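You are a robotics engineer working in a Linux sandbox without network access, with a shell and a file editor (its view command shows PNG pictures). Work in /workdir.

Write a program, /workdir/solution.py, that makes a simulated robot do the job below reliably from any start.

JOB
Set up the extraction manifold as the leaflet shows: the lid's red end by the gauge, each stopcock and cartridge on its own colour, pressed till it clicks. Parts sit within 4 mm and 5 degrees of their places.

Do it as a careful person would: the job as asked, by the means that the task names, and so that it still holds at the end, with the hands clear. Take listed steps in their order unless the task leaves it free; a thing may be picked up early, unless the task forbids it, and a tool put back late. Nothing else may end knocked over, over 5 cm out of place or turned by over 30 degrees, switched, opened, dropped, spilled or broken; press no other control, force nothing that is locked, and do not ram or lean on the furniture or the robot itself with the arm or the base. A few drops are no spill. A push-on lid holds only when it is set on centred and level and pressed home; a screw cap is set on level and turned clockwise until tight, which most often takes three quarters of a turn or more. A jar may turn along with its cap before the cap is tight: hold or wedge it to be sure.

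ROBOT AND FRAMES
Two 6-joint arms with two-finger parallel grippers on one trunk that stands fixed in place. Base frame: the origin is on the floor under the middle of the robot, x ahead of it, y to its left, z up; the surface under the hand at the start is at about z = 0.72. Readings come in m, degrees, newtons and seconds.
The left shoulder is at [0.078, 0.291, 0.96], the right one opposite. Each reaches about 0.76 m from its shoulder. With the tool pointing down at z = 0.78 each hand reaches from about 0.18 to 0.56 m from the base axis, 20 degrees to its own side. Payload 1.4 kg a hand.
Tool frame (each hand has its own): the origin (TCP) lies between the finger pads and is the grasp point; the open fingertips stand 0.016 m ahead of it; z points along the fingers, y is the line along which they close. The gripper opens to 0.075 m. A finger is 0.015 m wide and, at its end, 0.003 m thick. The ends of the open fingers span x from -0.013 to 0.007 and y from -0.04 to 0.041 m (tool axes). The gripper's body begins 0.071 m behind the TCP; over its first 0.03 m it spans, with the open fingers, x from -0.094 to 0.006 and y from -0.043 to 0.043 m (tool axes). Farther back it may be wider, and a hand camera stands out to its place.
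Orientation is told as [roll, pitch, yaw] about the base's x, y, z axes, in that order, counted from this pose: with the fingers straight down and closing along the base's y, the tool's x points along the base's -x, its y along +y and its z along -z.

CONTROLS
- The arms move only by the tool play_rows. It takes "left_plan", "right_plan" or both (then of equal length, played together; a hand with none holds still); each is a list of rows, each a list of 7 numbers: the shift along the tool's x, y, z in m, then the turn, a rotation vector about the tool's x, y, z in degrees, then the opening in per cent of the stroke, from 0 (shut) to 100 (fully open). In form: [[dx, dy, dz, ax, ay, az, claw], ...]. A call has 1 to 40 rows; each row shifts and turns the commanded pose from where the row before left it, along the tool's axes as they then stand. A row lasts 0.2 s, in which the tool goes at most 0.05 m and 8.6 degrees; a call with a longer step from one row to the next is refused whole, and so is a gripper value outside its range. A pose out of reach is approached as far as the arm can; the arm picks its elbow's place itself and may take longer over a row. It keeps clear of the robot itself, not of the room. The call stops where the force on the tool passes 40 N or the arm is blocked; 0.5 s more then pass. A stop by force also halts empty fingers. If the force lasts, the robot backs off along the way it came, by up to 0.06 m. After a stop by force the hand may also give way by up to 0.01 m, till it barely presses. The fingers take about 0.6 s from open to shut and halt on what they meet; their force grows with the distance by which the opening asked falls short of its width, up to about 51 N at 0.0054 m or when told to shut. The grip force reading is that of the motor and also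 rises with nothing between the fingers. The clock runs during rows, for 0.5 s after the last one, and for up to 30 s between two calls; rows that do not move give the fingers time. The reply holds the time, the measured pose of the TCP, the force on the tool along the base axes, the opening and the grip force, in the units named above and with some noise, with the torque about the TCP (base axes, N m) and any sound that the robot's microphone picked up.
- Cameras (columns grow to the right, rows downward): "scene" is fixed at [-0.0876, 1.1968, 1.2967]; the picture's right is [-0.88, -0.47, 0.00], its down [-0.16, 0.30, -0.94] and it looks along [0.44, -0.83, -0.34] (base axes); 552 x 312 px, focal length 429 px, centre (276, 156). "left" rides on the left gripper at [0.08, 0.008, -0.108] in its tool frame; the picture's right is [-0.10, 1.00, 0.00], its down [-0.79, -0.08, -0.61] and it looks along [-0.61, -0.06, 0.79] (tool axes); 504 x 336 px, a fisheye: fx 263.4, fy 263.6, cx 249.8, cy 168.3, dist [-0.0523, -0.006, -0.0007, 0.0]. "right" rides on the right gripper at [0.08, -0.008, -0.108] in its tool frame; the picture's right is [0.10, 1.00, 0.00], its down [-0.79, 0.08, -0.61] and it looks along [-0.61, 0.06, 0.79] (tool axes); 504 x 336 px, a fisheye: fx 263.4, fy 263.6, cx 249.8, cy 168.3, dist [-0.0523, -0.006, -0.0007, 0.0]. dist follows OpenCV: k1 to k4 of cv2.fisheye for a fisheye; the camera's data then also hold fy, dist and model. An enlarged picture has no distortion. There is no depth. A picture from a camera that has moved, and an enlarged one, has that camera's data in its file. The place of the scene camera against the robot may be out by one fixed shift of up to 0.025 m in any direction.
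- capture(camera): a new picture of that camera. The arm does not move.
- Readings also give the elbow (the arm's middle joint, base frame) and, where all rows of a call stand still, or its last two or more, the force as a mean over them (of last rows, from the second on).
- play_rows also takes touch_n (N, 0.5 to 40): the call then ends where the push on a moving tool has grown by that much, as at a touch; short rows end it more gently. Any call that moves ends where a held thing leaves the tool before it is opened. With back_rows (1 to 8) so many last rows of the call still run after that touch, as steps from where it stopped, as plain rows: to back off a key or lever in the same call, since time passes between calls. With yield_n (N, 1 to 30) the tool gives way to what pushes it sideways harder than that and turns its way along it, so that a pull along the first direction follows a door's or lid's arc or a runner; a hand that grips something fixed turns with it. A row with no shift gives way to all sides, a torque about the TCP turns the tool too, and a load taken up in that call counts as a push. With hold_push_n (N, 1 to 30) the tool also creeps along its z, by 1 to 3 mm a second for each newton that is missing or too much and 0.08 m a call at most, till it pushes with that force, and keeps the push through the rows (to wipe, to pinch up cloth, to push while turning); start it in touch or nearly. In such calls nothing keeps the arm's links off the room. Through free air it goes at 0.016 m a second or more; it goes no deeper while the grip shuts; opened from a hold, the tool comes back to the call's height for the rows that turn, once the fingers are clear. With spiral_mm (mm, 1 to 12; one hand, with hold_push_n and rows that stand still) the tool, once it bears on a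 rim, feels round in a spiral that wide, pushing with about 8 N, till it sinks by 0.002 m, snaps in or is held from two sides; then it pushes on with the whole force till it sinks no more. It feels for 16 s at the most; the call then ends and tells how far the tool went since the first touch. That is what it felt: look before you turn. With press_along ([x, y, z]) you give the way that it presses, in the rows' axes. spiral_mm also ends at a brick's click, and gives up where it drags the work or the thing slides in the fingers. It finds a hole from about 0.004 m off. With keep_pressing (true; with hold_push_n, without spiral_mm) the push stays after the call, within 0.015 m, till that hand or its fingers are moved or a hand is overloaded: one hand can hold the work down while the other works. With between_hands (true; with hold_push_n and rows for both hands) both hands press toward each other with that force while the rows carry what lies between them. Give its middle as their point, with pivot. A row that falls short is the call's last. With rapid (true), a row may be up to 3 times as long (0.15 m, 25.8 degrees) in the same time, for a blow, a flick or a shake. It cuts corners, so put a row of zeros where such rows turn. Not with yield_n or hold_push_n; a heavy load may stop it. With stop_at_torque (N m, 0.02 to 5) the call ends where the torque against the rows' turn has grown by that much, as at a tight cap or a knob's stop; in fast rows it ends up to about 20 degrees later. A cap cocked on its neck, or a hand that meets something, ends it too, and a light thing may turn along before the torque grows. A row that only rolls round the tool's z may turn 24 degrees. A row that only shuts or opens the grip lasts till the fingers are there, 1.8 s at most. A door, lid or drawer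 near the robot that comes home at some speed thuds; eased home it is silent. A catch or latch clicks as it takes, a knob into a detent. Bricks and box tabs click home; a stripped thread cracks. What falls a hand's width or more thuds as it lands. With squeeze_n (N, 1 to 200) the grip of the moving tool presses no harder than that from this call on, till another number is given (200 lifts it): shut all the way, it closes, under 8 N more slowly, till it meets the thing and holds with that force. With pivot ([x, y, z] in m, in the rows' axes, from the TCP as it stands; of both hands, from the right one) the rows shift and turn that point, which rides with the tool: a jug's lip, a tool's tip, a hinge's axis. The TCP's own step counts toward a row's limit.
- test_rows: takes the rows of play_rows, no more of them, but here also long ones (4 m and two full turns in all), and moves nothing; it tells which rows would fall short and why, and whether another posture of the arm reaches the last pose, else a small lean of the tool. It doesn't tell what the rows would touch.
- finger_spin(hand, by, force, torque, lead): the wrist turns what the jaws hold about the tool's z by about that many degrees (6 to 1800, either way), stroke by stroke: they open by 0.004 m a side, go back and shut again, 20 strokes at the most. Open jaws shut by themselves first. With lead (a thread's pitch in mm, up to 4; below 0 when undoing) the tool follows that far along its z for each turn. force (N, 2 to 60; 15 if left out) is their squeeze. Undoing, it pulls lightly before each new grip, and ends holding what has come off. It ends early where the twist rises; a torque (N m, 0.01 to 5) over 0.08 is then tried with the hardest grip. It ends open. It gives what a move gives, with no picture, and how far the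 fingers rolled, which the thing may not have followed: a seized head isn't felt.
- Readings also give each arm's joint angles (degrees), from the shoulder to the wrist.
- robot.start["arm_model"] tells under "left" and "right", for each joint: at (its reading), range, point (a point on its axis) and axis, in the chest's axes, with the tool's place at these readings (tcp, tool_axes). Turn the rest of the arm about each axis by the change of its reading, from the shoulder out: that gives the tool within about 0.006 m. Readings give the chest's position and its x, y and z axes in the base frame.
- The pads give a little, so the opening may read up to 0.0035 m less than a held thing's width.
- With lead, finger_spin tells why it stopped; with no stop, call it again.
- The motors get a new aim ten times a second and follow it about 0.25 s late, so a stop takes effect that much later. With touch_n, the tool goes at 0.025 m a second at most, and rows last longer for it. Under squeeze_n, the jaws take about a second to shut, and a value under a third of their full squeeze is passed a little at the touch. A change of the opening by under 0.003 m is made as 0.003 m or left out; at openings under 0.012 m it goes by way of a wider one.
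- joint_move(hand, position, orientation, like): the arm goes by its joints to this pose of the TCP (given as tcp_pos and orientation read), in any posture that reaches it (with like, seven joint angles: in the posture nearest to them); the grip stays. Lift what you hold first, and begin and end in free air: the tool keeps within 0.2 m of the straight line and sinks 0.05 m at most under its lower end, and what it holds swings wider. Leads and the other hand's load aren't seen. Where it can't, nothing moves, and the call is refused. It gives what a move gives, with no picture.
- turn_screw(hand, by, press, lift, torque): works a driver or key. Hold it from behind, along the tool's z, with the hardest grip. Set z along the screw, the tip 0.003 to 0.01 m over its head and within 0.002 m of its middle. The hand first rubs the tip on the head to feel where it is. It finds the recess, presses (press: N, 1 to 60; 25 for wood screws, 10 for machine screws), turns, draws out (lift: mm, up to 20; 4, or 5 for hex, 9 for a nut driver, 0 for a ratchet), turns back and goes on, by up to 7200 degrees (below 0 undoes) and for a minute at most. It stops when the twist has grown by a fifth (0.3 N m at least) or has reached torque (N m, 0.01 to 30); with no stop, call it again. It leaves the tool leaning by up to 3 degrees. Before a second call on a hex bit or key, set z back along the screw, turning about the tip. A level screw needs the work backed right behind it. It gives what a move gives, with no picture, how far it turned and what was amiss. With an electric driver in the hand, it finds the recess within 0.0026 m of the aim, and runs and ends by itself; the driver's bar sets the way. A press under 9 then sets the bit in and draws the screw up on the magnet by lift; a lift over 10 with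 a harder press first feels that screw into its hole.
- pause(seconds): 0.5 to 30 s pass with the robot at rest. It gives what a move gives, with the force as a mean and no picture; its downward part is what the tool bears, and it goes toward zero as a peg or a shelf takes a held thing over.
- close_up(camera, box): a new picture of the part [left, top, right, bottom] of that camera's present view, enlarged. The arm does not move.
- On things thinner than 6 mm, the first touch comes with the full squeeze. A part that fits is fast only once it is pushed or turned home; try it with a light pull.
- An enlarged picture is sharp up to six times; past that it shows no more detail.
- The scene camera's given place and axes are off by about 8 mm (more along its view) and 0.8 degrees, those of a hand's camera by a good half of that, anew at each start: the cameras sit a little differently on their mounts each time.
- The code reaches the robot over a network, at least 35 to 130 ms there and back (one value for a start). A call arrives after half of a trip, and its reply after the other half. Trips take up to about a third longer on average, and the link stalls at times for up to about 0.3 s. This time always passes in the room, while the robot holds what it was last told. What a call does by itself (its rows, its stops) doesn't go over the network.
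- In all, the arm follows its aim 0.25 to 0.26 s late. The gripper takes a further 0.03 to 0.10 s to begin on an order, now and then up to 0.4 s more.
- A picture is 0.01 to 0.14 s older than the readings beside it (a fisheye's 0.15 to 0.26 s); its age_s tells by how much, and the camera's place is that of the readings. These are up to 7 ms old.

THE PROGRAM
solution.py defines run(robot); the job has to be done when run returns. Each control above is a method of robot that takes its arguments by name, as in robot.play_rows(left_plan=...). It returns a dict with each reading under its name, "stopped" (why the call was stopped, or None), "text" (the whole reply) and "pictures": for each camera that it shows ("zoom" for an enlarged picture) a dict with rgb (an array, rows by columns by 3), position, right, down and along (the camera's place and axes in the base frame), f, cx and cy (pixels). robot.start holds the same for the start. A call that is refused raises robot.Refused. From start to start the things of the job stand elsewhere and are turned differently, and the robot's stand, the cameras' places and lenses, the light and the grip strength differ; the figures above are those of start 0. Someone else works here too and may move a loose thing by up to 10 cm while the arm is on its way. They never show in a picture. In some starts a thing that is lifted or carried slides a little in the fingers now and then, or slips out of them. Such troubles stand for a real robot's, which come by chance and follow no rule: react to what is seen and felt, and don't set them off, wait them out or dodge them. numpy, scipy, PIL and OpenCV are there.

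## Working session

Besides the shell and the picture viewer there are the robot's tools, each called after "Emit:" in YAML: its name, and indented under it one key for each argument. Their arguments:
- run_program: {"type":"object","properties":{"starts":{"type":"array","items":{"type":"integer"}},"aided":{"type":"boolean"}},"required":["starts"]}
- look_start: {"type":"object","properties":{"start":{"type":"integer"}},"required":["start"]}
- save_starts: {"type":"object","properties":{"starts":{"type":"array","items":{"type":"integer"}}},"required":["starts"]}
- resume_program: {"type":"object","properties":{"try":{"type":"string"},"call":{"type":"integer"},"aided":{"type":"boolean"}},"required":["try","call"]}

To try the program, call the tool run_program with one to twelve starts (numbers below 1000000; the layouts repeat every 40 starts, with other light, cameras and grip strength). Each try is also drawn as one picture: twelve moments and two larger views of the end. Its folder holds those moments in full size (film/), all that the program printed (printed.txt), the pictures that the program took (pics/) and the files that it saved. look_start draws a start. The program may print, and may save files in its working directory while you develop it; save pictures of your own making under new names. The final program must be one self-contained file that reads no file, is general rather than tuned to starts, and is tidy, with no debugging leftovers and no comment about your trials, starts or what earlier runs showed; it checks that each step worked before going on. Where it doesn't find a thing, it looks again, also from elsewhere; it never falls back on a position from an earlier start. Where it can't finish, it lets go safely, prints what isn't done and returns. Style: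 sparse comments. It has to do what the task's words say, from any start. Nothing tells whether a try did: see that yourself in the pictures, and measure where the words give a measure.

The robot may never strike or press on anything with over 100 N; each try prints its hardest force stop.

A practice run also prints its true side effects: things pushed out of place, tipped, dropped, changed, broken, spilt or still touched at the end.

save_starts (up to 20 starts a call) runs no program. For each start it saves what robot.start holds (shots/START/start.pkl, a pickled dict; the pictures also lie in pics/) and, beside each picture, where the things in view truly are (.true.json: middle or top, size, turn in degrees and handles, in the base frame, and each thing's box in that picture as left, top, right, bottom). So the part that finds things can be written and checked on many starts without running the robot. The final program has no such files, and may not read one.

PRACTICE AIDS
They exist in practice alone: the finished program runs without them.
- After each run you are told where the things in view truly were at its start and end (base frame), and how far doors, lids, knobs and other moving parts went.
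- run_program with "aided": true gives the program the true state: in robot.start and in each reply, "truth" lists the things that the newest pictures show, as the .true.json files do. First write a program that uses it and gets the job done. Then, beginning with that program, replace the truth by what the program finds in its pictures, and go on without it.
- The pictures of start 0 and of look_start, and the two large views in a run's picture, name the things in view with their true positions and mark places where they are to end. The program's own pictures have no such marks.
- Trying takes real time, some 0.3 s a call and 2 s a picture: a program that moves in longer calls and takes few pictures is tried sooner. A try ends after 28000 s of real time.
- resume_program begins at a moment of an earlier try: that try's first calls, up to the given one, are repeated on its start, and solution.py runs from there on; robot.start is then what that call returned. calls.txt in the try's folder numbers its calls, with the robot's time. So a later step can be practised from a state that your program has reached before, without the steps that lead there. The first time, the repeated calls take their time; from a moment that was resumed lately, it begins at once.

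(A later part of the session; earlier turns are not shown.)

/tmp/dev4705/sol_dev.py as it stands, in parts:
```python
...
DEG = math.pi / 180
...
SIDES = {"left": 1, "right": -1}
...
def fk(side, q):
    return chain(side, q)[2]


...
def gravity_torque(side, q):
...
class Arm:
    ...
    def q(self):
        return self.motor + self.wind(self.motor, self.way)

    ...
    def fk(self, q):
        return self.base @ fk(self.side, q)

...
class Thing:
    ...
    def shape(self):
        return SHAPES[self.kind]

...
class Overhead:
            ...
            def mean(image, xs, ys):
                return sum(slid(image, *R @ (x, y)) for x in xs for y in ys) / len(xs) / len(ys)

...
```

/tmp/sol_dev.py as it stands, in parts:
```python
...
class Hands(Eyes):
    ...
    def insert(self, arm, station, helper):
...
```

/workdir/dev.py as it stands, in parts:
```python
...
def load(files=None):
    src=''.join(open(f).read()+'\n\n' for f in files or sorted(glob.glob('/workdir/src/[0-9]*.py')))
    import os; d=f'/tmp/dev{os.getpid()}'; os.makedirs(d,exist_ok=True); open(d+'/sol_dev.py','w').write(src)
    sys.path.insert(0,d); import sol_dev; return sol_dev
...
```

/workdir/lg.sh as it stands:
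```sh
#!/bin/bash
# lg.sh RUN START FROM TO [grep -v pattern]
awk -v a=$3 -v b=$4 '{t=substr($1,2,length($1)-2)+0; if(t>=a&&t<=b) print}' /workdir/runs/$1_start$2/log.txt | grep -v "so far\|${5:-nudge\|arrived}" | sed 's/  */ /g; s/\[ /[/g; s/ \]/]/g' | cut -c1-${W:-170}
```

```bash
cd /workdir; python3 sm.py 013 2>&1 | cut -c1-900; grep -n "shut" runs/013_start*/log.txt | sed 's/  */ /g' | cut -c1-110
```

```text
S0: |c@41 l20^.*OK |v@97 l0^.*OK |v@144 l15^.*OK |l@184 r40^ l20^,,,,*OK |ys@263 r70^. <stopped in row 4 (right hand> <stopped in row 7 (right hand>*OK |gs@321 l30^ [fingers did not close ] l30^.*OK |yc@389 l30^. <heard: thud> <stopped in row 2 (left hand)> [cartridge left fingers]??????? [is nowhere to be seen]??????? [is nowhere to be seen]??????? [is nowhere to be seen]??????? [is nowhere to be seen]??????? [is nowhere to be seen]??????? [is nowhere to be seen]??????? [is nowhere to be seen]??????? [is nowhere to be seen]??????? [is nowhere to be seen]??????? [is nowhere to be seen]??????? [is nowhere to be seen] |gc@1897 r90^ [is not where it was]? [is not where it was]? [can't be set down with] [is not where it was]? [can't be set down with] END@2007 cpu104
S2: |c@39 l10^.*OK |v@94 l15^.*OK |v@131 l15^.*OK |l@170 r40^ r50^,,,,,,,,*OK |ys@302 r70 <left hand out of reach, appr>^ [can't be set down with].. <stopped in row 4 (right hand>*OK |gs@376 r70 <right hand out of reach, app>^ [fingers did not close ] r80 <right hand out of reach, app>^ [fingers did not close ] <right hand out of reach, app> r70 <right hand out of reach, app>^ [fingers did not close ] l-60 <left hand out of reach, appr> r70 <right hand out of reach, app> r70 <right hand out of reach, app> [row 1 steps farther th] <right hand out of reach, app> r70 <right hand out of reach, app> [row 1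 steps farther th] <right hand out of reach, app> r80 <right hand out of reach, app> [row 1 steps farther th] <right hand out of reach, app> r90 <right hand out of reach, app> [row 1 steps farther th] <right hand out of reach, app> r70 <right hand out of reach, app> [is not where it was] [ro
S3: |c@41 l20^.*OK |v@97 l15^.*OK |v@143 l30^.*OK |l@180 r50^ l0^,,,,*OK |ys@258 [can't be reached] |gs@258 [can't be reached] END@258 cpu24
S6: |c@41 l40 [is not where it was]? l40^ l40^............ [did not go in] l50^...*OK |v@322 l30^ [is not where it was]? [is not where it was]?.* l15^ [is not where it was]?.* [can't be reached] |v@477 [can't be reached] |l@477 [can't be reached] END@477 cpu42
S7: |c@39 l10^..*OK |v@98 l0^.*OK |v@149 l0^.*OK |l@196 r40^ l0^,,,,* l0^,,,,* l0^,,,,*OK |ys@343 r55 l-42^. <stopped in row 23 (left hand> <stopped in row 10 (left hand> [stopcock rack is not w]? l15 [is not where it was]? r-50^... <the right forearm leant on s>. [stopcock rack is not w]? l70^ <left hand out of reach, appr> [stopcock rack is not w]? [can't be set down with] |gs@658 [can't be reached] END@658 cpu50
S10: |c@39 l10 [is not where it was]? l30^.*OK |v@108 l30^.*OK |v@148 l30^.*OK |l@180 l50^ <stopped in row 7 (left hand)> l0^,,,,*OK |ys@264 r90^ [can't be set down with]. <stopped in row 14 (right han> [stopcock left fingers] [no free way for arm] |gs@320 r80^ l70 l80 r62 l80 [keeps moving] r62 l80 l70^ [is not where it was]? [can't be set down with]. <stopped in row 4 (left hand)> <left hand out of reach, appr> <stopped in row 6 (left hand)> <left hand out of reach, appr> <stopped in row 5 (left hand)> <left hand out of reach, appr> <stopped in row 6 (left hand)> [did not click] l80 [can't be reached] END@500 cpu46
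runs/013_start0/log.txt:14:[66] shut 0.0316 [0.35 0. 0.94] -0.4972
runs/013_start0/log.txt:49:[110] shut 0.0146 [-0.52 0. -1.59] -0.5488
runs/013_start0/log.txt:87:[156] shut 0.0147 [-0.32 0. -0.02] -0.5156
runs/013_start0/log.txt:126:[196] shut 0.0279 [ 2.98 -0. 3.57] 0.07371
runs/013_start0/log.txt:144:[230] shut 0.0277 [0.54 0. 1.49] -0.2284
runs/013_start0/log.txt:177:[284] shut 0.0111 [ 0.84 0. -2.35] -0.117
runs/013_start0/log.txt:239:[343] shut 0 [8.87 0. 4.55] 1.293
runs/013_start0/log.txt:264:[359] shut 0.0118 [5.72 0. 3.48] 0.7638
runs/013_start0/log.txt:328:[409] shut 0.0195 [3.13 0. 3.31] 0.6296
runs/013_start0/log.txt:1947:[1912] shut 0.0139 [-2.6 0. -2.03] 2.68
runs/013_start10/log.txt:29:[82] shut 0.0323 [-0.85 0. -0.3 ] -0.665
runs/013_start10/log.txt:58:[119] shut 0.0149 [ 0.57 -0. 1.02] 0.02933
runs/013_start10/log.txt:95:[160] shut 0.0149 [-0.19 0. 0.2 ] -0.3528
runs/013_start10/log.txt:128:[198] shut 0.0277 [-3.14 0. -2.15] -0.8378
runs/013_start10/log.txt:161:[234] shut 0.0277 [-0.64 -0. 2.82] -0.6669
runs/013_start10/log.txt:223:[285] shut 0.0116 [-3.16 0. -3.48] -0.644
runs/013_start10/log.txt:327:[343] shut 0.0119 [-3.95 -0. -0.86] -0.799
runs/013_start10/log.txt:412:[410] shut 0.0116 [-0.02 0. -1.87] -0.4631
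runs/013_start2/log.txt:13:[64] shut 0.0318 [1.61 0. 2.43] 0.3205
runs/013_start2/log.txt:46:[106] shut 0.0147 [ 0.62 -0. 1.24] -0.1939
runs/013_start2/log.txt:75:[143] shut 0.0147 [-0.03 -0. -0.86] 0.1673
runs/013_start2/log.txt:113:[183] shut 0.0276 [ 4.22 -0. 1.59] 0.7122
runs/013_start2/log.txt:127:[204] shut 0.0276 [ 1.96 -0. 0.76] -0.05805
runs/013_start2/log.txt:200:[326] shut 0.0115 [ 1.45 -0. -1.96] 0.03499
runs/013_start2/log.txt:278:[400] shut 0 [-40.72 -0. 77.75] -4.142
runs/013_start2/log.txt:306:[419] shut 0 [ 9.25 -0. 106.53] 1.251
runs/013_start2/log.txt:338:[448] shut 0 [106.49 0. -3.45] 13.26
runs/013_start3/log.txt:14:[70] shut 0.0324 [-0.3 -0. -0.74] -0.3611
runs/013_start3/log.txt:45:[114] shut 0.0146 [-0.52 -0. -0.59] -0.1854
runs/013_start3/log.txt:83:[155] shut 0.0148 [0.36 0. 1.04] -0.1551
runs/013_start3/log.txt:118:[195] shut 0.0278 [ 0.69 -0. -0.06] -0.07153
runs/013_start3/log.txt:136:[230] shut 0.0277 [-0.07 0. 1.69] 0.2304
runs/013_start6/log.txt:29:[82] shut 0.0323 [-0.6 0. 0.05] -0.3145
runs/013_start6/log.txt:44:[109] shut 0.0315 [ 1.21 -0. 0.94] 0.8579
runs/013_start6/log.txt:230:[281] shut 0.0317 [-2.44 0. -0.93] 0.06283
runs/013_start6/log.txt:284:[338] shut 0.0146 [ 0.88 -0. 1.03] 0.7927
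runs/013_start6/log.txt:366:[431] shut 0.0146 [0.03 0. 0.29] 0.1908
runs/013_start7/log.txt:16:[67] shut 0.0317 [-0.45 0. -3.73] 0.3541
runs/013_start7/log.txt:53:[115] shut 0.0148 [ 1.33 -0. 2.13] 1.042
runs/013_start7/log.txt:102:[166] shut 0.0144 [ 1.45 -0. 2.46] 0.8875
runs/013_start7/log.txt:142:[211] shut 0.0274 [4.65 0. 2.42] 1.013
runs/013_start7/log.txt:161:[248] shut 0.0277 [-0.44 -0. 2.4 ] 0.03383
runs/013_start7/log.txt:193:[290] shut 0.0277 [-0.04 0. 2.62] -0.0445
runs/013_start7/log.txt:223:[322] shut 0.0277 [-0.32 -0. 1.13] 0.05526
runs/013_start7/log.txt:262:[372] shut 0.0112 [-2.85 -0. 1.15] -0.6509
runs/013_start7/log.txt:378:[504] shut 0.0112 [4.12 0. 1.31] 2.175
runs/013_start7/log.txt:557:[618] shut 0.0119 [-3.33 0. -4.2 ] -1.505
```

View /workdir/start0/pics/000_scene.png

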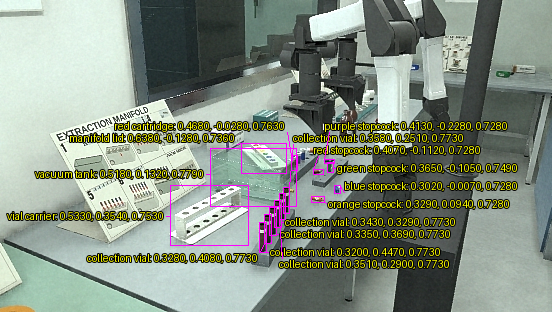

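```bash
cd /workdir; ./lg.sh 013 0 284 420 "nudge\|arrived\|travel\|watch\|aimed" | head -90
```

```text
[284] shut 0.0111 [0.84 0. -2.35] -0.117
[285] fit30 hold yellow stopcock q0.83 [0.83 3.32 2.54] [2.54 8.18 1.44]
[285] seat 12.25 lid -97.5 0
[299] fit31 sight yellow stopcock q0.65 0.74/113 0.60/132 [-0.29 -0.39 -0.01] [-0.73 0.6 0.92]
[299] fit31 sight lid q0.68 0.65/741 0.73/463 [-1.09 0.77 -4.02] [0.45 0.26 -0.01]
[302] fit32 sight yellow stopcock q0.68 0.76/110 0.64/138 [0.14 0.31 0.01] [0.13 0.03 -0.2]
[302] fit32 sight lid q0.64 0.66/759 0.62/519 [0.7 0.45 0.36] [0.03 -0.25 -0.15]
[306] dipped [0.07 -0.69 -2.32]
[307] PECK stopcock lid 0 [-0.37 -0.47 -7.8]
[308] press 7 [-2.21 0.3 -2.04]
[310] SAYS stopped in row 4 (right hand): the arm was blocked; the commanded pose is now the measured one
[310] press 14 [-1.94 1.79 0.46]
[314] SAYS heard: snap
[314] SAYS stopped in row 7 (right hand): the arm was blocked; the commanded pose is now the measured one
[314] press 20 [-3.16 1.78 0.07]
[321] fit33 sight yellow stopcock q0.45 0.08/103 0.69/170 [-1.68 0.43 0.94] [-0.29 0.71 -0.34]
[321] fit33 sight lid q0.57 0.61/807 0.50/454 [1.45 7.21 0.33] [0.28 0.14 0.1]
[321] SEATED yellow stopcock [7.18 -2.54 0.66] [-0.49 -0.64 -0.44]
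[321] CHECKPOINT yellow stopcock call 209 cpu 28 wall 605
[321] == green stopcock
[321] leg left 0.5962 tilt 30 [-10.5 -1.38 43.53] w0.013 to lid [0.54 0.15 0.86]
[331] fit34 spot green stopcock q0.73 [0.39 -1.57 -1.71] [-0.06 -0.36 -1.31]
[333] fit35 spot green stopcock q0.76 0.76/208 0.79/209 [-0.61 0.19 -0.15] [0.32 0.08 0.91]
[343] shut 0 [8.87 0. 4.55] 1.293
[343] TROUBLE the fingers did not close on the green stopcock [0.36 -0.1 0.75]
[346] leg left 0.5148 tilt 30 [-10.5 -1.38 43.53] w0.013 to lid [0.54 0.15 0.86]
[348] fit36 spot green stopcock q0.72 [-0.96 -2.61 -1.33] [-0.1 -0.05 -13.14]
[348] leg left 0.5214 tilt 30 [-10.59 0. 43.53] w0.013 to lid [0.54 0.15 0.86]
[350] fit37 spot green stopcock q0.76 [-0.39 -2.09 -2.46] [-0.01 0.21 -0.48]
[352] fit38 spot green stopcock q0.78 0.79/192 0.80/197 [0.84 -0.23 0.66] [0.19 -0.17 1.]
[359] shut 0.0118 [5.72 0. 3.48] 0.7638
[361] fit39 hold green stopcock q0.62 [-1.89 -1.83 0.4] [1.41 5.09 -1.11]
[361] seat 0.1466 lid 0 0
[371] fit40 sight green stopcock q0.47 0.54/149 0.41/149 [0.33 0.08 -0.17] [-0.07 0.11 -0.66]
[371] fit40 sight lid q0.66 0.55/511 0.84/334 [-3.48 -4.49 -4.2] [-0.53 -0.05 0.11]
[379] dipped [-1.17 -1.02 -3.3]
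[380] PECK stopcock lid 0 [-1.28 -1.88 -8.35]
[382] press 7 [-1.88 -1.16 -0.22]
[383] press 14 [-3.87 -1.2 -3.22]
[385] SAYS heard: snap
[385] press 20 [-5.75 -1.35 -5.21]
[389] fit41 sight green stopcock q0.41 0.30/171 0.55/161 [-0.43 -1.21 0.58] [-0.17 0.05 1.27]
[389] fit41 sight lid q0.65 0.58/653 0.74/462 [-0.12 -1.23 0.34] [-0.11 -0.17 -0.11]
[389] SEATED green stopcock [-0.34 -0.02 0.15] [-0.05 0.22 1.38]
[389] CHECKPOINT green stopcock call 257 cpu 32 wall 717
[389] == yellow cartridge
[389] leg left 0.9288 tilt 30 [0.95 7.23 78.53] w0.021 to yellow stopcock [0.5 0.14 0.89]
[399] fit42 spot yellow cartridge q0.89 [-0.31 -1.61 -0.96] [0.04 -0.29 0.]
[400] fit43 spot yellow cartridge q0.88 0.91/246 0.88/235 [1.06 0.17 0.47] [-0. -0.15 0.]
[409] shut 0.0195 [3.13 0. 3.31] 0.6296
[411] fit44 hold yellow cartridge q0.81 [-1.47 -0.09 -0.32] [-1.65 0.84 -0.01]
[411] seat 0.09258 yellow stopcock 180 0
[418] fit45 sight yellow cartridge q0.75 0.68/204 0.82/246 [-0.34 0.15 0.26] [-0.2 -0.16 -0.11]
[418] fit45 sight lid q0.68 0.73/122 0.67/348 [-2.87 -3.33 -4.73] [-0.01 0.33 0.1]
```

```bash
cd /workdir; grep -h "PECK stopcock\|press \|SAYS" runs/013_start2/log.txt runs/013_start10/log.txt | grep -v "so far" | sed 's/  */ /g' | cut -c1-170 | awk '!/out of reach/' | head -60; grep -l "snap" runs/*/printed.txt runs/*/log.txt 2>/dev/null
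```

```text
[352] PECK stopcock lid 0 [ 3.42 3.24 -0.12]
[366] PECK stopcock lid 1 [ 0.74 -0.02 -7.6 ]
[368] press 7 [-1.59 0.31 -1.82]
[370] SAYS heard: snap
[370] SAYS stopped in row 4 (right hand): the arm was blocked; the commanded pose is now the measured one
[370] press 14 [-0.89 1.2 -0.14]
[200] SAYS stopped in row 7 (left hand): the arm was blocked; the commanded pose is now the measured one
[315] PECK stopcock lid 0 [ 0.08 1.13 -9.67]
[318] SAYS heard: snap
[318] SAYS stopped in row 14 (right hand): the held thing left the tool; the commanded pose is now the measured one
[465] PECK stopcock lid 0 [ 2.41 -1.36 -7.32]
[467] press 7 [ 0.02 -1.26 -0.86]
[469] SAYS stopped in row 4 (left hand): the arm was blocked; the commanded pose is now the measured one
[469] press 14 [ 1.6 -1.53 1.25]
[472] SAYS stopped in row 6 (left hand): the arm was blocked; the commanded pose is now the measured one
[472] press 20 [ 1.04 -1.27 1.56]
[476] SAYS stopped in row 5 (left hand): the arm was blocked; the commanded pose is now the measured one
[476] press 26 [ 0.98 -1.88 1.4 ]
[479] SAYS stopped in row 6 (left hand): the arm was blocked; the commanded pose is now the measured one
[479] press 32 [ 1.44 -1.62 1.14]
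runs/011_start10/log.txt
runs/011_start7/log.txt
runs/013_start0/log.txt
runs/013_start10/log.txt
runs/013_start2/log.txt
```

```bash
cd /workdir; ./lg.sh 013 0 418 440 "nudge\|arrived\|travel\|watch\|search" | head -24; ./lg.sh 013 10 300 322 "nudge\|arrived\|travel\|watch\|search"; cat > /tmp/mv.py <<'EOF'
import sys,pickle; sys.path.insert(0,'/workdir')
from dev import *
def moves(run):
    out=[]
    with open(f'/workdir/runs/{run}/moves.pkl','rb') as f:
        while True:
            try: out.append(pickle.load(f))
            except EOFError: break
    return out
if __name__=='__main__':
    for m in moves(sys.argv[1]):
        if float(sys.argv[2])<=m['t']<=float(sys.argv[3]):
            s=m['side']; T=fk(s,m['motor']); A=fk(s,m['aim'])
            last=m['aims'][-1] if 'aims' in m else m['aim']
            print(f"{m['t']:.1f} {s[0]} {m.get('who','')[:6]:6} n{len(m.get('aims',[]))} tcp",np.round(1000*T[:3,3],1),"q",np.round(m['motor']/DEG,1),"lag",np.round((last-m['motor'])/DEG,1),"F",np.round(m['force'],0),m['gap'],(m['stopped'] or '')[:10])
EOF
cp /tmp/mv.py mv.py; python3 mv.py 013_start0 333 344 | sed 's/  */ /g'; python3 mv.py 013_start0 378 387 | sed 's/  */ /g'; python3 mv.py 013_start0 305 316 | sed 's/  */ /g'
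```

```text
[418] fit45 sight yellow cartridge q0.75 0.68/204 0.82/246 [-0.34 0.15 0.26] [-0.2 -0.16 -0.11]
[418] fit45 sight lid q0.68 0.73/122 0.67/348 [-2.87 -3.33 -4.73] [-0.01 0.33 0.1]
[422] aimed 3 [-0.73 -0.14] [1.07 -0.82 -0.07]
[424] dipped [0.2 -0.71 -1.2]
[426] PECK cartridge stopcock 0 [10.45 -5.38 -2.99]
[427] fit46 sight yellow cartridge q0.79 0.74/202 0.85/230 [-5.15 2.35 0.01] [3.97 8.97 -0.19]
[427] fit46 sight lid q0.64 0.78/74 0.58/135 [-0.02 -0.06 -0.63] [0.26 0.8 -0.37]
[433] aimed 5 [-9.61 4.88] [-0.19 -2.57 0.7]
[433] fit47 sight yellow cartridge q0.73 0.71/207 0.76/230 [-4.39 2.2 0.84] [3.46 6.7 -0.31]
[433] fit47 sight lid q0.36 0.50/35 0.23/25 [2.28 -1.18 -3.77] [0.1 0.27 -0.91]
[436] SAYS heard: thud
[436] SAYS stopped in row 2 (left hand): the held thing left the tool; the commanded pose is now the measured one
[436] TROUBLE the cartridge left the fingers [0.5 0.14 0.91]
[300] fit31 sight yellow stopcock q0.62 0.64/119 0.61/119 [-0.35 -1.23 -0.47] [-0.96 -0.06 0.56]
[300] fit31 sight lid q0.67 0.66/633 0.71/354 [-1.69 -7.64 2.3] [-0.43 0.19 0.51]
[300] seat 12.03 lid 75 0
[302] fit32 sight yellow stopcock q0.46 0.61/123 0.34/132 [-2.58 -8.22 -3.54] [-0.26 -0.54 -1.19]
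[302] fit32 sight lid q0.68 0.68/627 0.70/338 [-1.67 -9.01 -1.99] [-0.37 -0.14 -0.51]
[307] aimed 5 [0.68 -0.15] [0.07 0.81 -0.48]
[307] fit33 sight yellow stopcock q0.57 0.58/48 0.60/94 [-1.93 -1.31 -0.59] [2.33 2.39 154.36]
[307] fit33 sight lid q0.71 0.67/679 0.83/287 [-2.38 -0.91 -0.54] [0.16 0.19 -0.19]
[313] aimed 5 [-0.7 0.7] [-2.7 -1.37 -153.1]
[314] dipped [-0.58 -1.05 -5.96]
[315] PECK stopcock lid 0 [0.08 1.13 -9.67]
[318] SAYS heard: snap
[318] SAYS stopped in row 14 (right hand): the held thing left the tool; the commanded pose is now the measured one
[318] TROUBLE the stopcock left the fingers [0.45 0.27 0.87]
[320] TROUBLE no free way for the arm [0.45 0.27 0.87]
[320] TROUBLE no free way for the arm [0.45 0.27 0.87]
[320] TROUBLE no free way for the arm [0.45 0.27 0.87]
[320] TROUBLE no free way for the arm [0.45 0.27 0.87]
[320] TROUBLE no free way for the arm [0.45 0.27 0.87]
[320] TROUBLE no free way for the arm [0.45 0.27 0.87]
[320] TROUBLE no free way for the arm [0.45 0.27 0.87]
[320] TROUBLE no free way for the arm [0.45 0.27 0.87]
[320] TROUBLE no free way for the arm [0.45 0.27 0.87]
[320] TROUBLE no free way for the arm [0.45 0.27 0.87]
[320] == green stopcock
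[320] leg right 6.155 tilt 80 [9.62 -7.38 37.44] w0.013 to None [0.28 0.02 0.73]
334.0 l nudge n2 tcp [362.9 -99.8 801.6] q [ 49.9 44.2 86.9 22.6 73.2 -31.6] lag [-1.1 2. 1. 0.3 1.4 -1.2] F [ 0. -2. 2.] 0.0302 
335.1 l nudge n2 tcp [366.3 -99.5 801.1] q [ 49.9 44.3 87. 21.9 74.2 -31.7] lag [-1.1 1.9 0.9 -1.2 1. -1.2] F [ 1. -3. 2.] 0.0302 
336.1 l nudge n2 tcp [ 367.5 -100. 801. ] q [ 49.9 44.3 87.1 21.6 74.4 -31.8] lag [-1.1 1.9 0.8 -1.2 1.1 -1.1] F [ 0. -2. 1.] 0.0302 
337.8 l follow n5 tcp [ 366.4 -102.9 788.2] q [ 50.2 45.7 88. 18.7 74.4 -31.8] lag [-0.9 2.2 1.1 -1.5 0.6 -0.6] F [ 0. -1. 3.] 0.0302 
338.8 l nudge n2 tcp [ 367.8 -105.1 789.1] q [ 50. 45.7 88.1 17.9 73.8 -30.7] lag [-1.1 2.2 1.1 -1.5 -0.7 -0.2] F [ 0. -1. 2.] 0.0302 
339.8 l nudge n2 tcp [ 367.1 -105.8 788. ] q [ 50. 45.7 88.5 17.2 73.4 -31. ] lag [-1.1 2.2 0.6 -1. -0.5 -1.4] F [ 1. -1. 2.] 0.0302 
341.1 l follow n3 tcp [ 364.9 -106.8 786.6] q [ 50.2 45.9 88.5 17.2 73.4 -30.9] lag [-0.8 2.4 0.3 -0.6 -0.2 -0.9] F [-1. 1. 2.] 0.0302 
343.1 l grip n6 tcp [ 365.6 -107.8 786.9] q [ 50.2 45.9 88.5 16.9 73.3 -31. ] lag [-0.8 2.4 0.3 -0.3 -0.1 -0.8] F [1. 0. 3.] 0.0 
379.3 l follow n7 tcp [536. 139.4 911.7] q [ 22.4 37.3 72.7 42.9 106. 17.3] lag [-0.6 1.9 0.4 -0.9 0.8 -0.2] F [-3. 1. 0.] 0.0118 
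380.3 l follow n2 tcp [535.7 138.6 906.6] q [ 22.5 37.3 73.9 41.6 106. 17.3] lag [-0.5 1.9 1.2 -1.3 0.6 -0.3] F [ 3. -1. 6.] 0.0118 
381.8 l press n4 tcp [533.6 137. 906.5] q [ 23.1 36.1 76.3 39.4 106.8 16.4] lag [-0.1 1.4 2.4 2.2 -0.4 -0.9] F [ 7. -2. 6.] 0.0118 
383.2 l press n4 tcp [533.1 138.7 903.1] q [ 22.9 36.7 76. 39.9 106.6 16.1] lag [-0.7 6.2 2.2 4.9 -1.6 -0.4] F [-5. 2. 11.] 0.0118 
384.6 l press n4 tcp [531.6 138.2 902. ] q [ 23. 36.7 76.1 40.1 106.5 16.6] lag [-0.7 5.3 3.6 7.5 -2.8 0.7] F [ 2. 1. 12.] 0.0118 
386.3 l press n3 tcp [536.3 140. 907.3] q [ 22.7 36.4 75.8 39.6 107. 16.8] lag [-0.5 -1.3 -0.9 -1.3 0.8 0.1] F [ 1. -1. -4.] 0.0118 
305.5 r follow n6 tcp [509.8 136.5 907.1] q [ 39. 43.9 87.1 -18.6 68.3 -7.4] lag [ 0.1 1.1 -0. -0.8 0.4 -0.1] F [-5. -4. 1.] 0.0111 
306.8 r follow n3 tcp [509.1 136.5 901.2] q [ 39. 44.4 87.6 -19.7 68.2 -7.4] lag [ 0. 1.2 1.3 -1.5 0.3 -0. ] F [-0. 1. 3.] 0.0111 
308.2 r press n4 tcp [506.2 136.7 898.8] q [ 39.2 44.2 90.2 -23.8 68.5 -6.8] lag [0.3 1.6 3.3 6.8 1.6 0.8] F [4. 2. 7.] 0.0111 
310.1 r press n4 tcp [508.2 134.8 899.8] q [ 39. 44.1 90.8 -25.1 68.5 -6.6] lag [-0.3 4.7 4.9 16.5 2.3 0.6] F [2. 1. 2.] 0.0111 stopped in
314.2 r press n4 tcp [506.8 134.4 897.1] q [ 39. 44.1 90.6 -24.1 68.5 -7. ] lag [-0.4 9.7 4.8 24.8 2.9 -0.8] F [ 1. -0. 2.] 0.0111 stopped in
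```

```bash
cd /workdir; cat > t52.py <<'EOF'
from mv import *
for run in ['013_start0','013_start7','013_start10','013_start2']:
  M=moves(run)
  for side in SIDES:
    ms=[m for m in M if m['side']==side]
    line=f"{run} {side[0]} "
    for j in range(6):
        rows=[]
        for a,b in zip(ms,ms[1:]):
            d=b['motor'][j]-a['motor'][j]
            if b['stopped'] or b['weight'] or b.get('who') in('press','grip') or d*b['way'][j]<0.25*DEG: continue
            stray=(b['aim']-b['motor']-b['lead'])[j]/DEG
            if abs(stray)>1.6 or b['held'] and b.get('who')=='follow': continue
            rows.append((stray,b['way'][j],abs(d)/DEG,*b['motor']/DEG,b['t']))
        r=np.array(rows); 
        # previous stray in same direction, nearby posture
        pr=[]
        for k in range(len(r)):
            c=[i for i in range(max(k-6,0),k) if r[i,1]==r[k,1] and abs(r[i,3:9]-r[k,3:9]).max()<10]
            if c: pr.append((r[k,0],r[c[-1],0]))
        pr=np.array(pr)
        small=r[:,2]<3
        line+=f"| J{j+1} sd{r[:,0].std():.2f} sm{(r[small,0]*r[small,1]).mean():+.2f} bg{(r[~small,0]*r[~small,1]).mean():+.2f} rho{np.corrcoef(pr.T)[0,1] if len(pr)>4 else 0:.1f} "
    print(line)
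EOF
python3 t52.py; python3 mv.py 013_start0 321 361 | sed 's/  */ /g' | cut -c1-150 | head -30
```

```text
013_start0 l | J1 sd0.28 sm+0.20 bg-0.07 rho1.0 | J2 sd0.50 sm-0.13 bg-0.10 rho0.8 | J3 sd0.60 sm-0.01 bg-0.02 rho0.7 | J4 sd0.50 sm+0.13 bg-0.09 rho0.3 | J5 sd0.21 sm+0.04 bg+0.01 rho0.4 | J6 sd0.23 sm-0.02 bg+0.02 rho0.5 
013_start0 r | J1 sd0.35 sm+0.17 bg-0.05 rho0.9 | J2 sd0.56 sm+0.02 bg-0.01 rho0.9 | J3 sd0.70 sm-0.27 bg+0.00 rho0.0 | J4 sd0.68 sm+0.01 bg+0.02 rho0.9 | J5 sd0.73 sm-0.27 bg+0.07 rho1.0 | J6 sd0.49 sm+0.14 bg+0.01 rho0.6 
013_start7 l | J1 sd0.48 sm+0.27 bg-0.07 rho0.5 | J2 sd0.58 sm+0.12 bg-0.21 rho0.6 | J3 sd0.73 sm+0.06 bg+0.12 rho0.8 | J4 sd0.49 sm-0.06 bg+0.02 rho0.5 | J5 sd0.47 sm+0.09 bg+0.11 rho0.8 | J6 sd0.45 sm+0.01 bg-0.20 rho0.5 
013_start7 r | J1 sd0.40 sm+0.14 bg-0.12 rho-0.3 | J2 sd0.65 sm+0.71 bg+0.02 rho0.9 | J3 sd0.69 sm-0.04 bg+0.00 rho0.4 | J4 sd0.53 sm-0.01 bg+0.08 rho0.4 | J5 sd0.35 sm+0.12 bg+0.04 rho0.7 | J6 sd0.39 sm+0.03 bg+0.06 rho-0.0 
013_start10 l | J1 sd0.37 sm+0.06 bg-0.02 rho0.8 | J2 sd0.56 sm-0.22 bg+0.08 rho0.6 | J3 sd0.71 sm-0.34 bg-0.06 rho0.7 | J4 sd0.64 sm+0.12 bg+0.06 rho0.6 | J5 sd0.43 sm+0.05 bg+0.01 rho0.7 | J6 sd0.47 sm-0.00 bg+0.17 rho0.8 
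013_start10 r | J1 sd0.65 sm+0.30 bg+0.06 rho1.0 | J2 sd0.65 sm+0.63 bg-0.50 rho0.9 | J3 sd0.56 sm-0.05 bg+0.00 rho0.0 | J4 sd0.68 sm+0.42 bg-0.11 rho0.7 | J5 sd0.45 sm+0.23 bg-0.08 rho0.4 | J6 sd0.36 sm+0.30 bg+0.11 rho0.0 
013_start2 l | J1 sd0.37 sm+0.24 bg+0.06 rho0.4 | J2 sd0.30 sm-0.06 bg-0.02 rho0.5 | J3 sd0.51 sm+0.00 bg+0.00 rho-0.3 | J4 sd0.52 sm-0.16 bg+0.12 rho0.5 | J5 sd0.35 sm-0.15 bg+0.18 rho0.4 | J6 sd0.34 sm-0.03 bg+0.01 rho0.1 
013_start2 r | J1 sd0.33 sm+0.28 bg+0.02 rho0.0 | J2 sd0.47 sm+0.03 bg+0.05 rho0.8 | J3 sd0.49 sm-0.04 bg-0.12 rho0.0 | J4 sd0.41 sm+0.03 bg+0.00 rho-0.0 | J5 sd0.23 sm-0.02 bg-0.03 rho0.0 | J6 sd0.21 sm+0.07 bg+0.01 rho0.3 
321.0 r follow n4 tcp [507. 132.7 908.1] q [ 38.9 42.8 88.8 -19.4 68.4 -7.1] lag [-0.1 -2.4 -0.8 -0.1 0.5 -0.3] F [-1. -1. -4.] 0.03 
327.2 r n0 tcp [ 229.6 -223. 1026.8] q [ 24.9 -20.6 109.8 76.9 90.3 -0.8] lag [-0.8 -2.3 3.1 -1.4 0.1 0.4] F [1. 1. 3.] 0.03 
330.6 l n0 tcp [ 353.8 -113.5 833.7] q [ 51.6 41. 85.2 25.3 73.7 -28.6] lag [-1. 2. -1.4 -0.7 -0.5 -0.3] F [-4. 6. 0.] 0.0302 
332.6 l follow n5 tcp [ 361.4 -107.2 804. ] q [ 50.4 44.2 86.7 21.6 72.8 -31.3] lag [-1. 2. 1.2 -1.7 -0.2 -1.1] F [ 0. -0. 2.] 0.0302 
334.0 l nudge n2 tcp [362.9 -99.8 801.6] q [ 49.9 44.2 86.9 22.6 73.2 -31.6] lag [-1.1 2. 1. 0.3 1.4 -1.2] F [ 0. -2. 2.] 0.0302 
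335.1 l nudge n2 tcp [366.3 -99.5 801.1] q [ 49.9 44.3 87. 21.9 74.2 -31.7] lag [-1.1 1.9 0.9 -1.2 1. -1.2] F [ 1. -3. 2.] 0.0302 
336.1 l nudge n2 tcp [ 367.5 -100. 801. ] q [ 49.9 44.3 87.1 21.6 74.4 -31.8] lag [-1.1 1.9 0.8 -1.2 1.1 -1.1] F [ 0. -2. 1.] 0.0302 
337.8 l follow n5 tcp [ 366.4 -102.9 788.2] q [ 50.2 45.7 88. 18.7 74.4 -31.8] lag [-0.9 2.2 1.1 -1.5 0.6 -0.6] F [ 0. -1. 3.] 0.0302 
338.8 l nudge n2 tcp [ 367.8 -105.1 789.1] q [ 50. 45.7 88.1 17.9 73.8 -30.7] lag [-1.1 2.2 1.1 -1.5 -0.7 -0.2] F [ 0. -1. 2.] 0.0302 
339.8 l nudge n2 tcp [ 367.1 -105.8 788. ] q [ 50. 45.7 88.5 17.2 73.4 -31. ] lag [-1.1 2.2 0.6 -1. -0.5 -1.4] F [ 1. -1. 2.] 0.0302 
341.1 l follow n3 tcp [ 364.9 -106.8 786.6] q [ 50.2 45.9 88.5 17.2 73.4 -30.9] lag [-0.8 2.4 0.3 -0.6 -0.2 -0.9] F [-1. 1. 2.] 0.0302 
343.1 l grip n6 tcp [ 365.6 -107.8 786.9] q [ 50.2 45.9 88.5 16.9 73.3 -31. ] lag [-0.8 2.4 0.3 -0.3 -0.1 -0.8] F [1. 0. 3.] 0.0 
344.7 l grip n4 tcp [ 365.4 -107.8 786.8] q [ 50.2 45.9 88.5 16.9 73.3 -31. ] lag [-0.8 2.4 0.3 -0.3 -0.1 -0.8] F [-1. 2. 1.] 0.021 
346.3 l follow n4 tcp [ 367.3 -110.3 817.3] q [ 50.3 42.8 86.6 21.1 73.3 -31. ] lag [-0.5 -0.7 -0.5 0.1 0. -0.4] F [-1. 2. -3.] 0.021 
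348.0 l n0 tcp [ 366.8 -105.8 841.6] q [ 50.1 40.4 84.4 26.6 73.9 -30. ] lag [-0.8 -0.1 -0.8 0.4 1.2 -0.1] F [-1. 0. -2.] 0.03 
350.3 l n0 tcp [ 367. -107.7 835. ] q [ 48.7 46.1 74.8 38.9 65. -52.6] lag [-1. 1.9 -0.3 -0.2 -0.3 -1. ] F [-7. 5. 1.] 0.03 
352.2 l follow n5 tcp [ 365.7 -106.6 801.6] q [ 48.7 48.6 78.3 33.1 64.9 -53. ] lag [-1.2 2.5 0.5 -0.8 0.1 -1.2] F [ 0. -1. 2.] 0.03 
353.7 l nudge n2 tcp [ 370.4 -101.9 796.9] q [ 48. 49.1 78.3 33. 64.9 -53.6] lag [-1.1 1.9 0.4 -0.9 0.1 -1. ] F [-4. 2. 1.] 0.03 
355.1 l follow n4 tcp [ 368.7 -103.9 785.3] q [ 48.3 50. 79.6 30.3 64.9 -53.6] lag [-0.9 2.4 0.6 -0.9 0.1 -0.7] F [-0. -0. 2.] 0.03 
356.1 l nudge n2 tcp [ 373. -104.9 785.4] q [ 48.1 50.1 79.7 29.2 65.5 -52.5] lag [-1. 2.4 0.6 -0.9 1.2 -0.1] F [ 1. -1. 2.] 0.03 
357.4 l follow n3 tcp [ 371.2 -105.4 783.6] q [ 48.3 50.3 79.7 29.2 65.5 -52.5] lag [-0.7 2.4 0.3 -0.6 0.7 -0.2] F [-0. 1. 2.] 0.03 
359.4 l grip n6 tcp [ 371.2 -105.4 783.5] q [ 48.3 50.3 79.7 29.1 65.5 -52.3] lag [-0.7 2.4 0.2 -0.5 0.7 -0.4] F [-1. 1. 4.] 0.0118 
```

```bash
cd /workdir; cat > t53.py <<'EOF'
from mv import *
def data(run,side,j):
    ms=[m for m in moves(run) if m['side']==side]; rows=[]
    for a,b in zip(ms,ms[1:]):
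        d=b['motor'][j]-a['motor'][j]
        if b['stopped'] or b['weight'] or b.get('who') in('press','grip') or d*b['way'][j]<0.25*DEG or a.get('who')=='press': continue
        if b['held'] and b.get('who')=='follow': continue
        lag=(b['aim']-b['motor'])[j]/DEG
        if abs(lag)>4.5: continue
        rows.append((lag,b['way'][j],abs(d)/DEG,gravity_torque(side,b['motor'])[j],b['t'],*b['motor']))
    return np.array(rows)
if __name__=='__main__':
  for run in ['013_start0','013_start7','013_start10']:
   for side in SIDES:
    for j in range(6):
        r=data(run,side,j); y,w,d,g,t=r[:,:5].T; q=r[:,5:]; one=np.ones(len(r))
        def fitsd(X):
            X=np.array(X).T; c=np.linalg.lstsq(X,y,rcond=None)[0]; e=y-X@c
            return np.sqrt((e@e)/(len(y)-X.shape[1])),c
        base=[one,w,w*abs(g)]
        s0,c0=fitsd(base); s1,c1=fitsd(base+[g]); s2,c2=fitsd(base+[g,q[:,j]]); s3,c3=fitsd(base+[g,q[:,j],w*(d<3)])
        per=[(fitsd(base+[g,w*(d<3),np.sin(k*q[:,j]),np.cos(k*q[:,j])])[0],k) for k in np.arange(1,60,.5)]
        perw=[(fitsd(base+[g,w*(d<3),w*np.sin(k*q[:,j]),w*np.cos(k*q[:,j])])[0],k) for k in np.arange(1,60,.5)]
        print(run[4:],side[0],f"J{j+1} n{len(r)} {s0:.2f} +g {s1:.2f} +q {s2:.2f} +small {s3:.2f} per {min(per)[0]:.2f}@{min(per)[1]} perw {min(perw)[0]:.2f}@{min(perw)[1]}",np.round(c3,2))
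EOF
python3 t53.py | sed 's/  */ /g'
```

```text
start0 l J1 n269 0.29 +g 0.29 +q 0.28 +small 0.26 per 0.26@9.0 perw 0.25@58.0 [-0.15 0.18 0. 0. -0.19 0.26]
start0 l J2 n270 0.65 +g 0.65 +q 0.63 +small 0.63 per 0.62@48.0 perw 0.61@10.0 [-2.13 0.32 0.08 0.43 -3.2 0.17]
start0 l J3 n285 0.90 +g 0.89 +q 0.89 +small 0.88 per 0.80@27.0 perw 0.82@8.0 [-3.23 -0.34 0.23 0.61 -0.08 0.4 ]
start0 l J4 n278 0.68 +g 0.68 +q 0.68 +small 0.68 per 0.65@59.5 perw 0.66@42.0 [-0.37 0.48 0.2 -0.15 0.23 0.2 ]
start0 l J5 n269 0.25 +g 0.24 +q 0.24 +small 0.24 per 0.23@40.0 perw 0.23@57.5 [-0.98 0.66 0.89 0.49 0.56 0.08]
start0 l J6 n287 0.31 +g 0.31 +q 0.31 +small 0.31 per 0.30@32.5 perw 0.30@41.5 [-0.33 0.65 -7.16 5.88 0. -0.01]
start0 r J1 n176 0.46 +g 0.46 +q 0.43 +small 0.43 per 0.38@22.5 perw 0.38@15.0 [-0.47 0.39 -0. 0. -0.37 0.01]
start0 r J2 n178 0.80 +g 0.80 +q 0.79 +small 0.79 per 0.65@7.0 perw 0.66@3.5 [ 0.6 0.22 0.08 -0.19 1.79 0.08]
start0 r J3 n174 0.89 +g 0.89 +q 0.82 +small 0.81 per 0.73@22.0 perw 0.71@3.5 [-3.09 -0.76 0.31 0.44 1.02 -0.47]
start0 r J4 n169 1.03 +g 0.95 +q 0.94 +small 0.94 per 0.87@2.5 perw 0.91@31.5 [-1.57 0.64 0.58 0.39 -0.72 -0.15]
start0 r J5 n172 1.04 +g 1.04 +q 1.04 +small 1.04 per 0.80@6.5 perw 0.84@8.5 [-1.96 0.79 2.01 1.48 0.36 -0.36]
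start0 r J6 n176 0.55 +g 0.51 +q 0.49 +small 0.49 per 0.42@43.5 perw 0.42@21.0 [-0.28 0.47 29.62 28.57 0.17 0.39]
start7 l J1 n47 0.91 +g 0.92 +q 0.93 +small 0.91 per 0.80@14.0 perw 0.83@5.5 [-0.69 0.2 -0. 0. 0.23 0.5 ]
start7 l J2 n57 0.97 +g 0.96 +q 0.96 +small 0.95 per 0.87@11.0 perw 0.84@9.0 [-1.13 1.33 -0.04 0.2 -1.7 0.44]
start7 l J3 n66 1.39 +g 1.38 +q 1.39 +small 1.39 per 1.30@49.5 perw 1.22@1.0 [ 3.21 2.75 -0.39 -0.66 0.18 -0.31]
start7 l J4 n89 0.73 +g 0.74 +q 0.74 +small 0.74 per 0.65@3.5 perw 0.70@14.0 [-0.45 0.27 0.9 0.22 0.18 -0.19]
start7 l J5 n58 0.66 +g 0.64 +q 0.63 +small 0.61 per 0.53@27.5 perw 0.58@34.0 [-1.85 0.23 2.57 0.9 0.96 0.39]
start7 l J6 n62 0.51 +g 0.52 +q 0.52 +small 0.51 per 0.45@39.0 perw 0.48@2.0 [ 0.02 0.3 20.22 15.11 0.1 0.25]
start7 r J1 n49 0.49 +g 0.50 +q 0.42 +small 0.41 per 0.40@2.5 perw 0.47@41.0 [ 0.54 0.18 0. 0. -0.57 0.21]
start7 r J2 n53 0.78 +g 0.74 +q 0.67 +small 0.65 per 0.65@2.0 perw 0.65@16.0 [ 1.57 0.54 0.02 -0.24 2.33 0.46]
start7 r J3 n52 0.80 +g 0.69 +q 0.68 +small 0.69 per 0.61@43.0 perw 0.62@6.5 [-3.3 1.72 -0.11 0.49 0.24 -0.2 ]
start7 r J4 n74 0.62 +g 0.62 +q 0.62 +small 0.63 per 0.57@38.0 perw 0.60@42.0 [-0.56 0.83 0.12 0.11 0.14 0.02]
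start7 r J5 n61 0.43 +g 0.33 +q 0.32 +small 0.32 per 0.30@13.0 perw 0.30@38.0 [-2.8 0.47 0.57 1.8 1.72 0.08]
start7 r J6 n63 0.41 +g 0.41 +q 0.40 +small 0.40 per 0.37@35.0 perw 0.37@17.0 [ 0.29 0.56 -9.03 0.54 0.14 0.01]
start10 l J1 n52 0.48 +g 0.48 +q 0.43 +small 0.43 per 0.41@53.5 perw 0.43@45.0 [-0.14 0.24 -0. 0. -0.39 0.14]
start10 l J2 n60 0.74 +g 0.65 +q 0.65 +small 0.63 per 0.58@6.0 perw 0.61@32.5 [ 1.27 0.15 0.14 -0.19 0.6 -0.37]
start10 l J3 n59 0.84 +g 0.79 +q 0.80 +small 0.80 per 0.70@11.5 perw 0.74@59.5 [-3.6 2.64 -0.35 0.59 0.04 -0.06]
start10 l J4 n71 0.96 +g 0.93 +q 0.94 +small 0.93 per 0.82@2.5 perw 0.83@3.0 [ 0.66 0.85 -0.28 -0.73 -0.14 0.32]
start10 l J5 n52 0.59 +g 0.59 +q 0.58 +small 0.57 per 0.51@4.0 perw 0.55@15.5 [ 2.33 0.86 0.95 -1.97 -1.23 -0.21]
start10 l J6 n59 0.64 +g 0.64 +q 0.65 +small 0.65 per 0.53@3.5 perw 0.59@45.0 [ -0.22 0.92 -22.03 2.5 -0.06 -0.2 ]
start10 r J1 n31 0.72 +g 0.74 +q 0.74 +small 0.75 per 0.56@43.5 perw 0.58@54.0 [-0.16 0.51 0. 0. 0.18 0.27]
start10 r J2 n30 1.03 +g 1.05 +q 1.07 +small 1.00 per 0.90@30.5 perw 0.83@21.5 [-1.47 0.62 0.03 0.13 -0.97 1.27]
start10 r J3 n27 1.51 +g 1.54 +q 1.57 +small 1.59 per 1.24@16.0 perw 1.20@52.0 [ 0.92 1.69 -0.16 -0. -0.25 -0.68]
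start10 r J4 n34 1.24 +g 1.15 +q 1.17 +small 1.17 per 0.90@32.0 perw 0.97@30.0 [-0.58 0.23 0.45 0.71 -0.01 0.62]
start10 r J5 n38 0.79 +g 0.80 +q 0.71 +small 0.66 per 0.56@37.5 perw 0.59@45.0 [ 4.55 0.46 1.47 -5.32 -3.03 0.67]
start10 r J6 n31 1.44 +g 1.46 +q 1.44 +small 1.42 per 0.87@54.5 perw 1.26@53.5 [ 0.65 0.87 -33.76 -13.54 -0.26 0.9 ]
```

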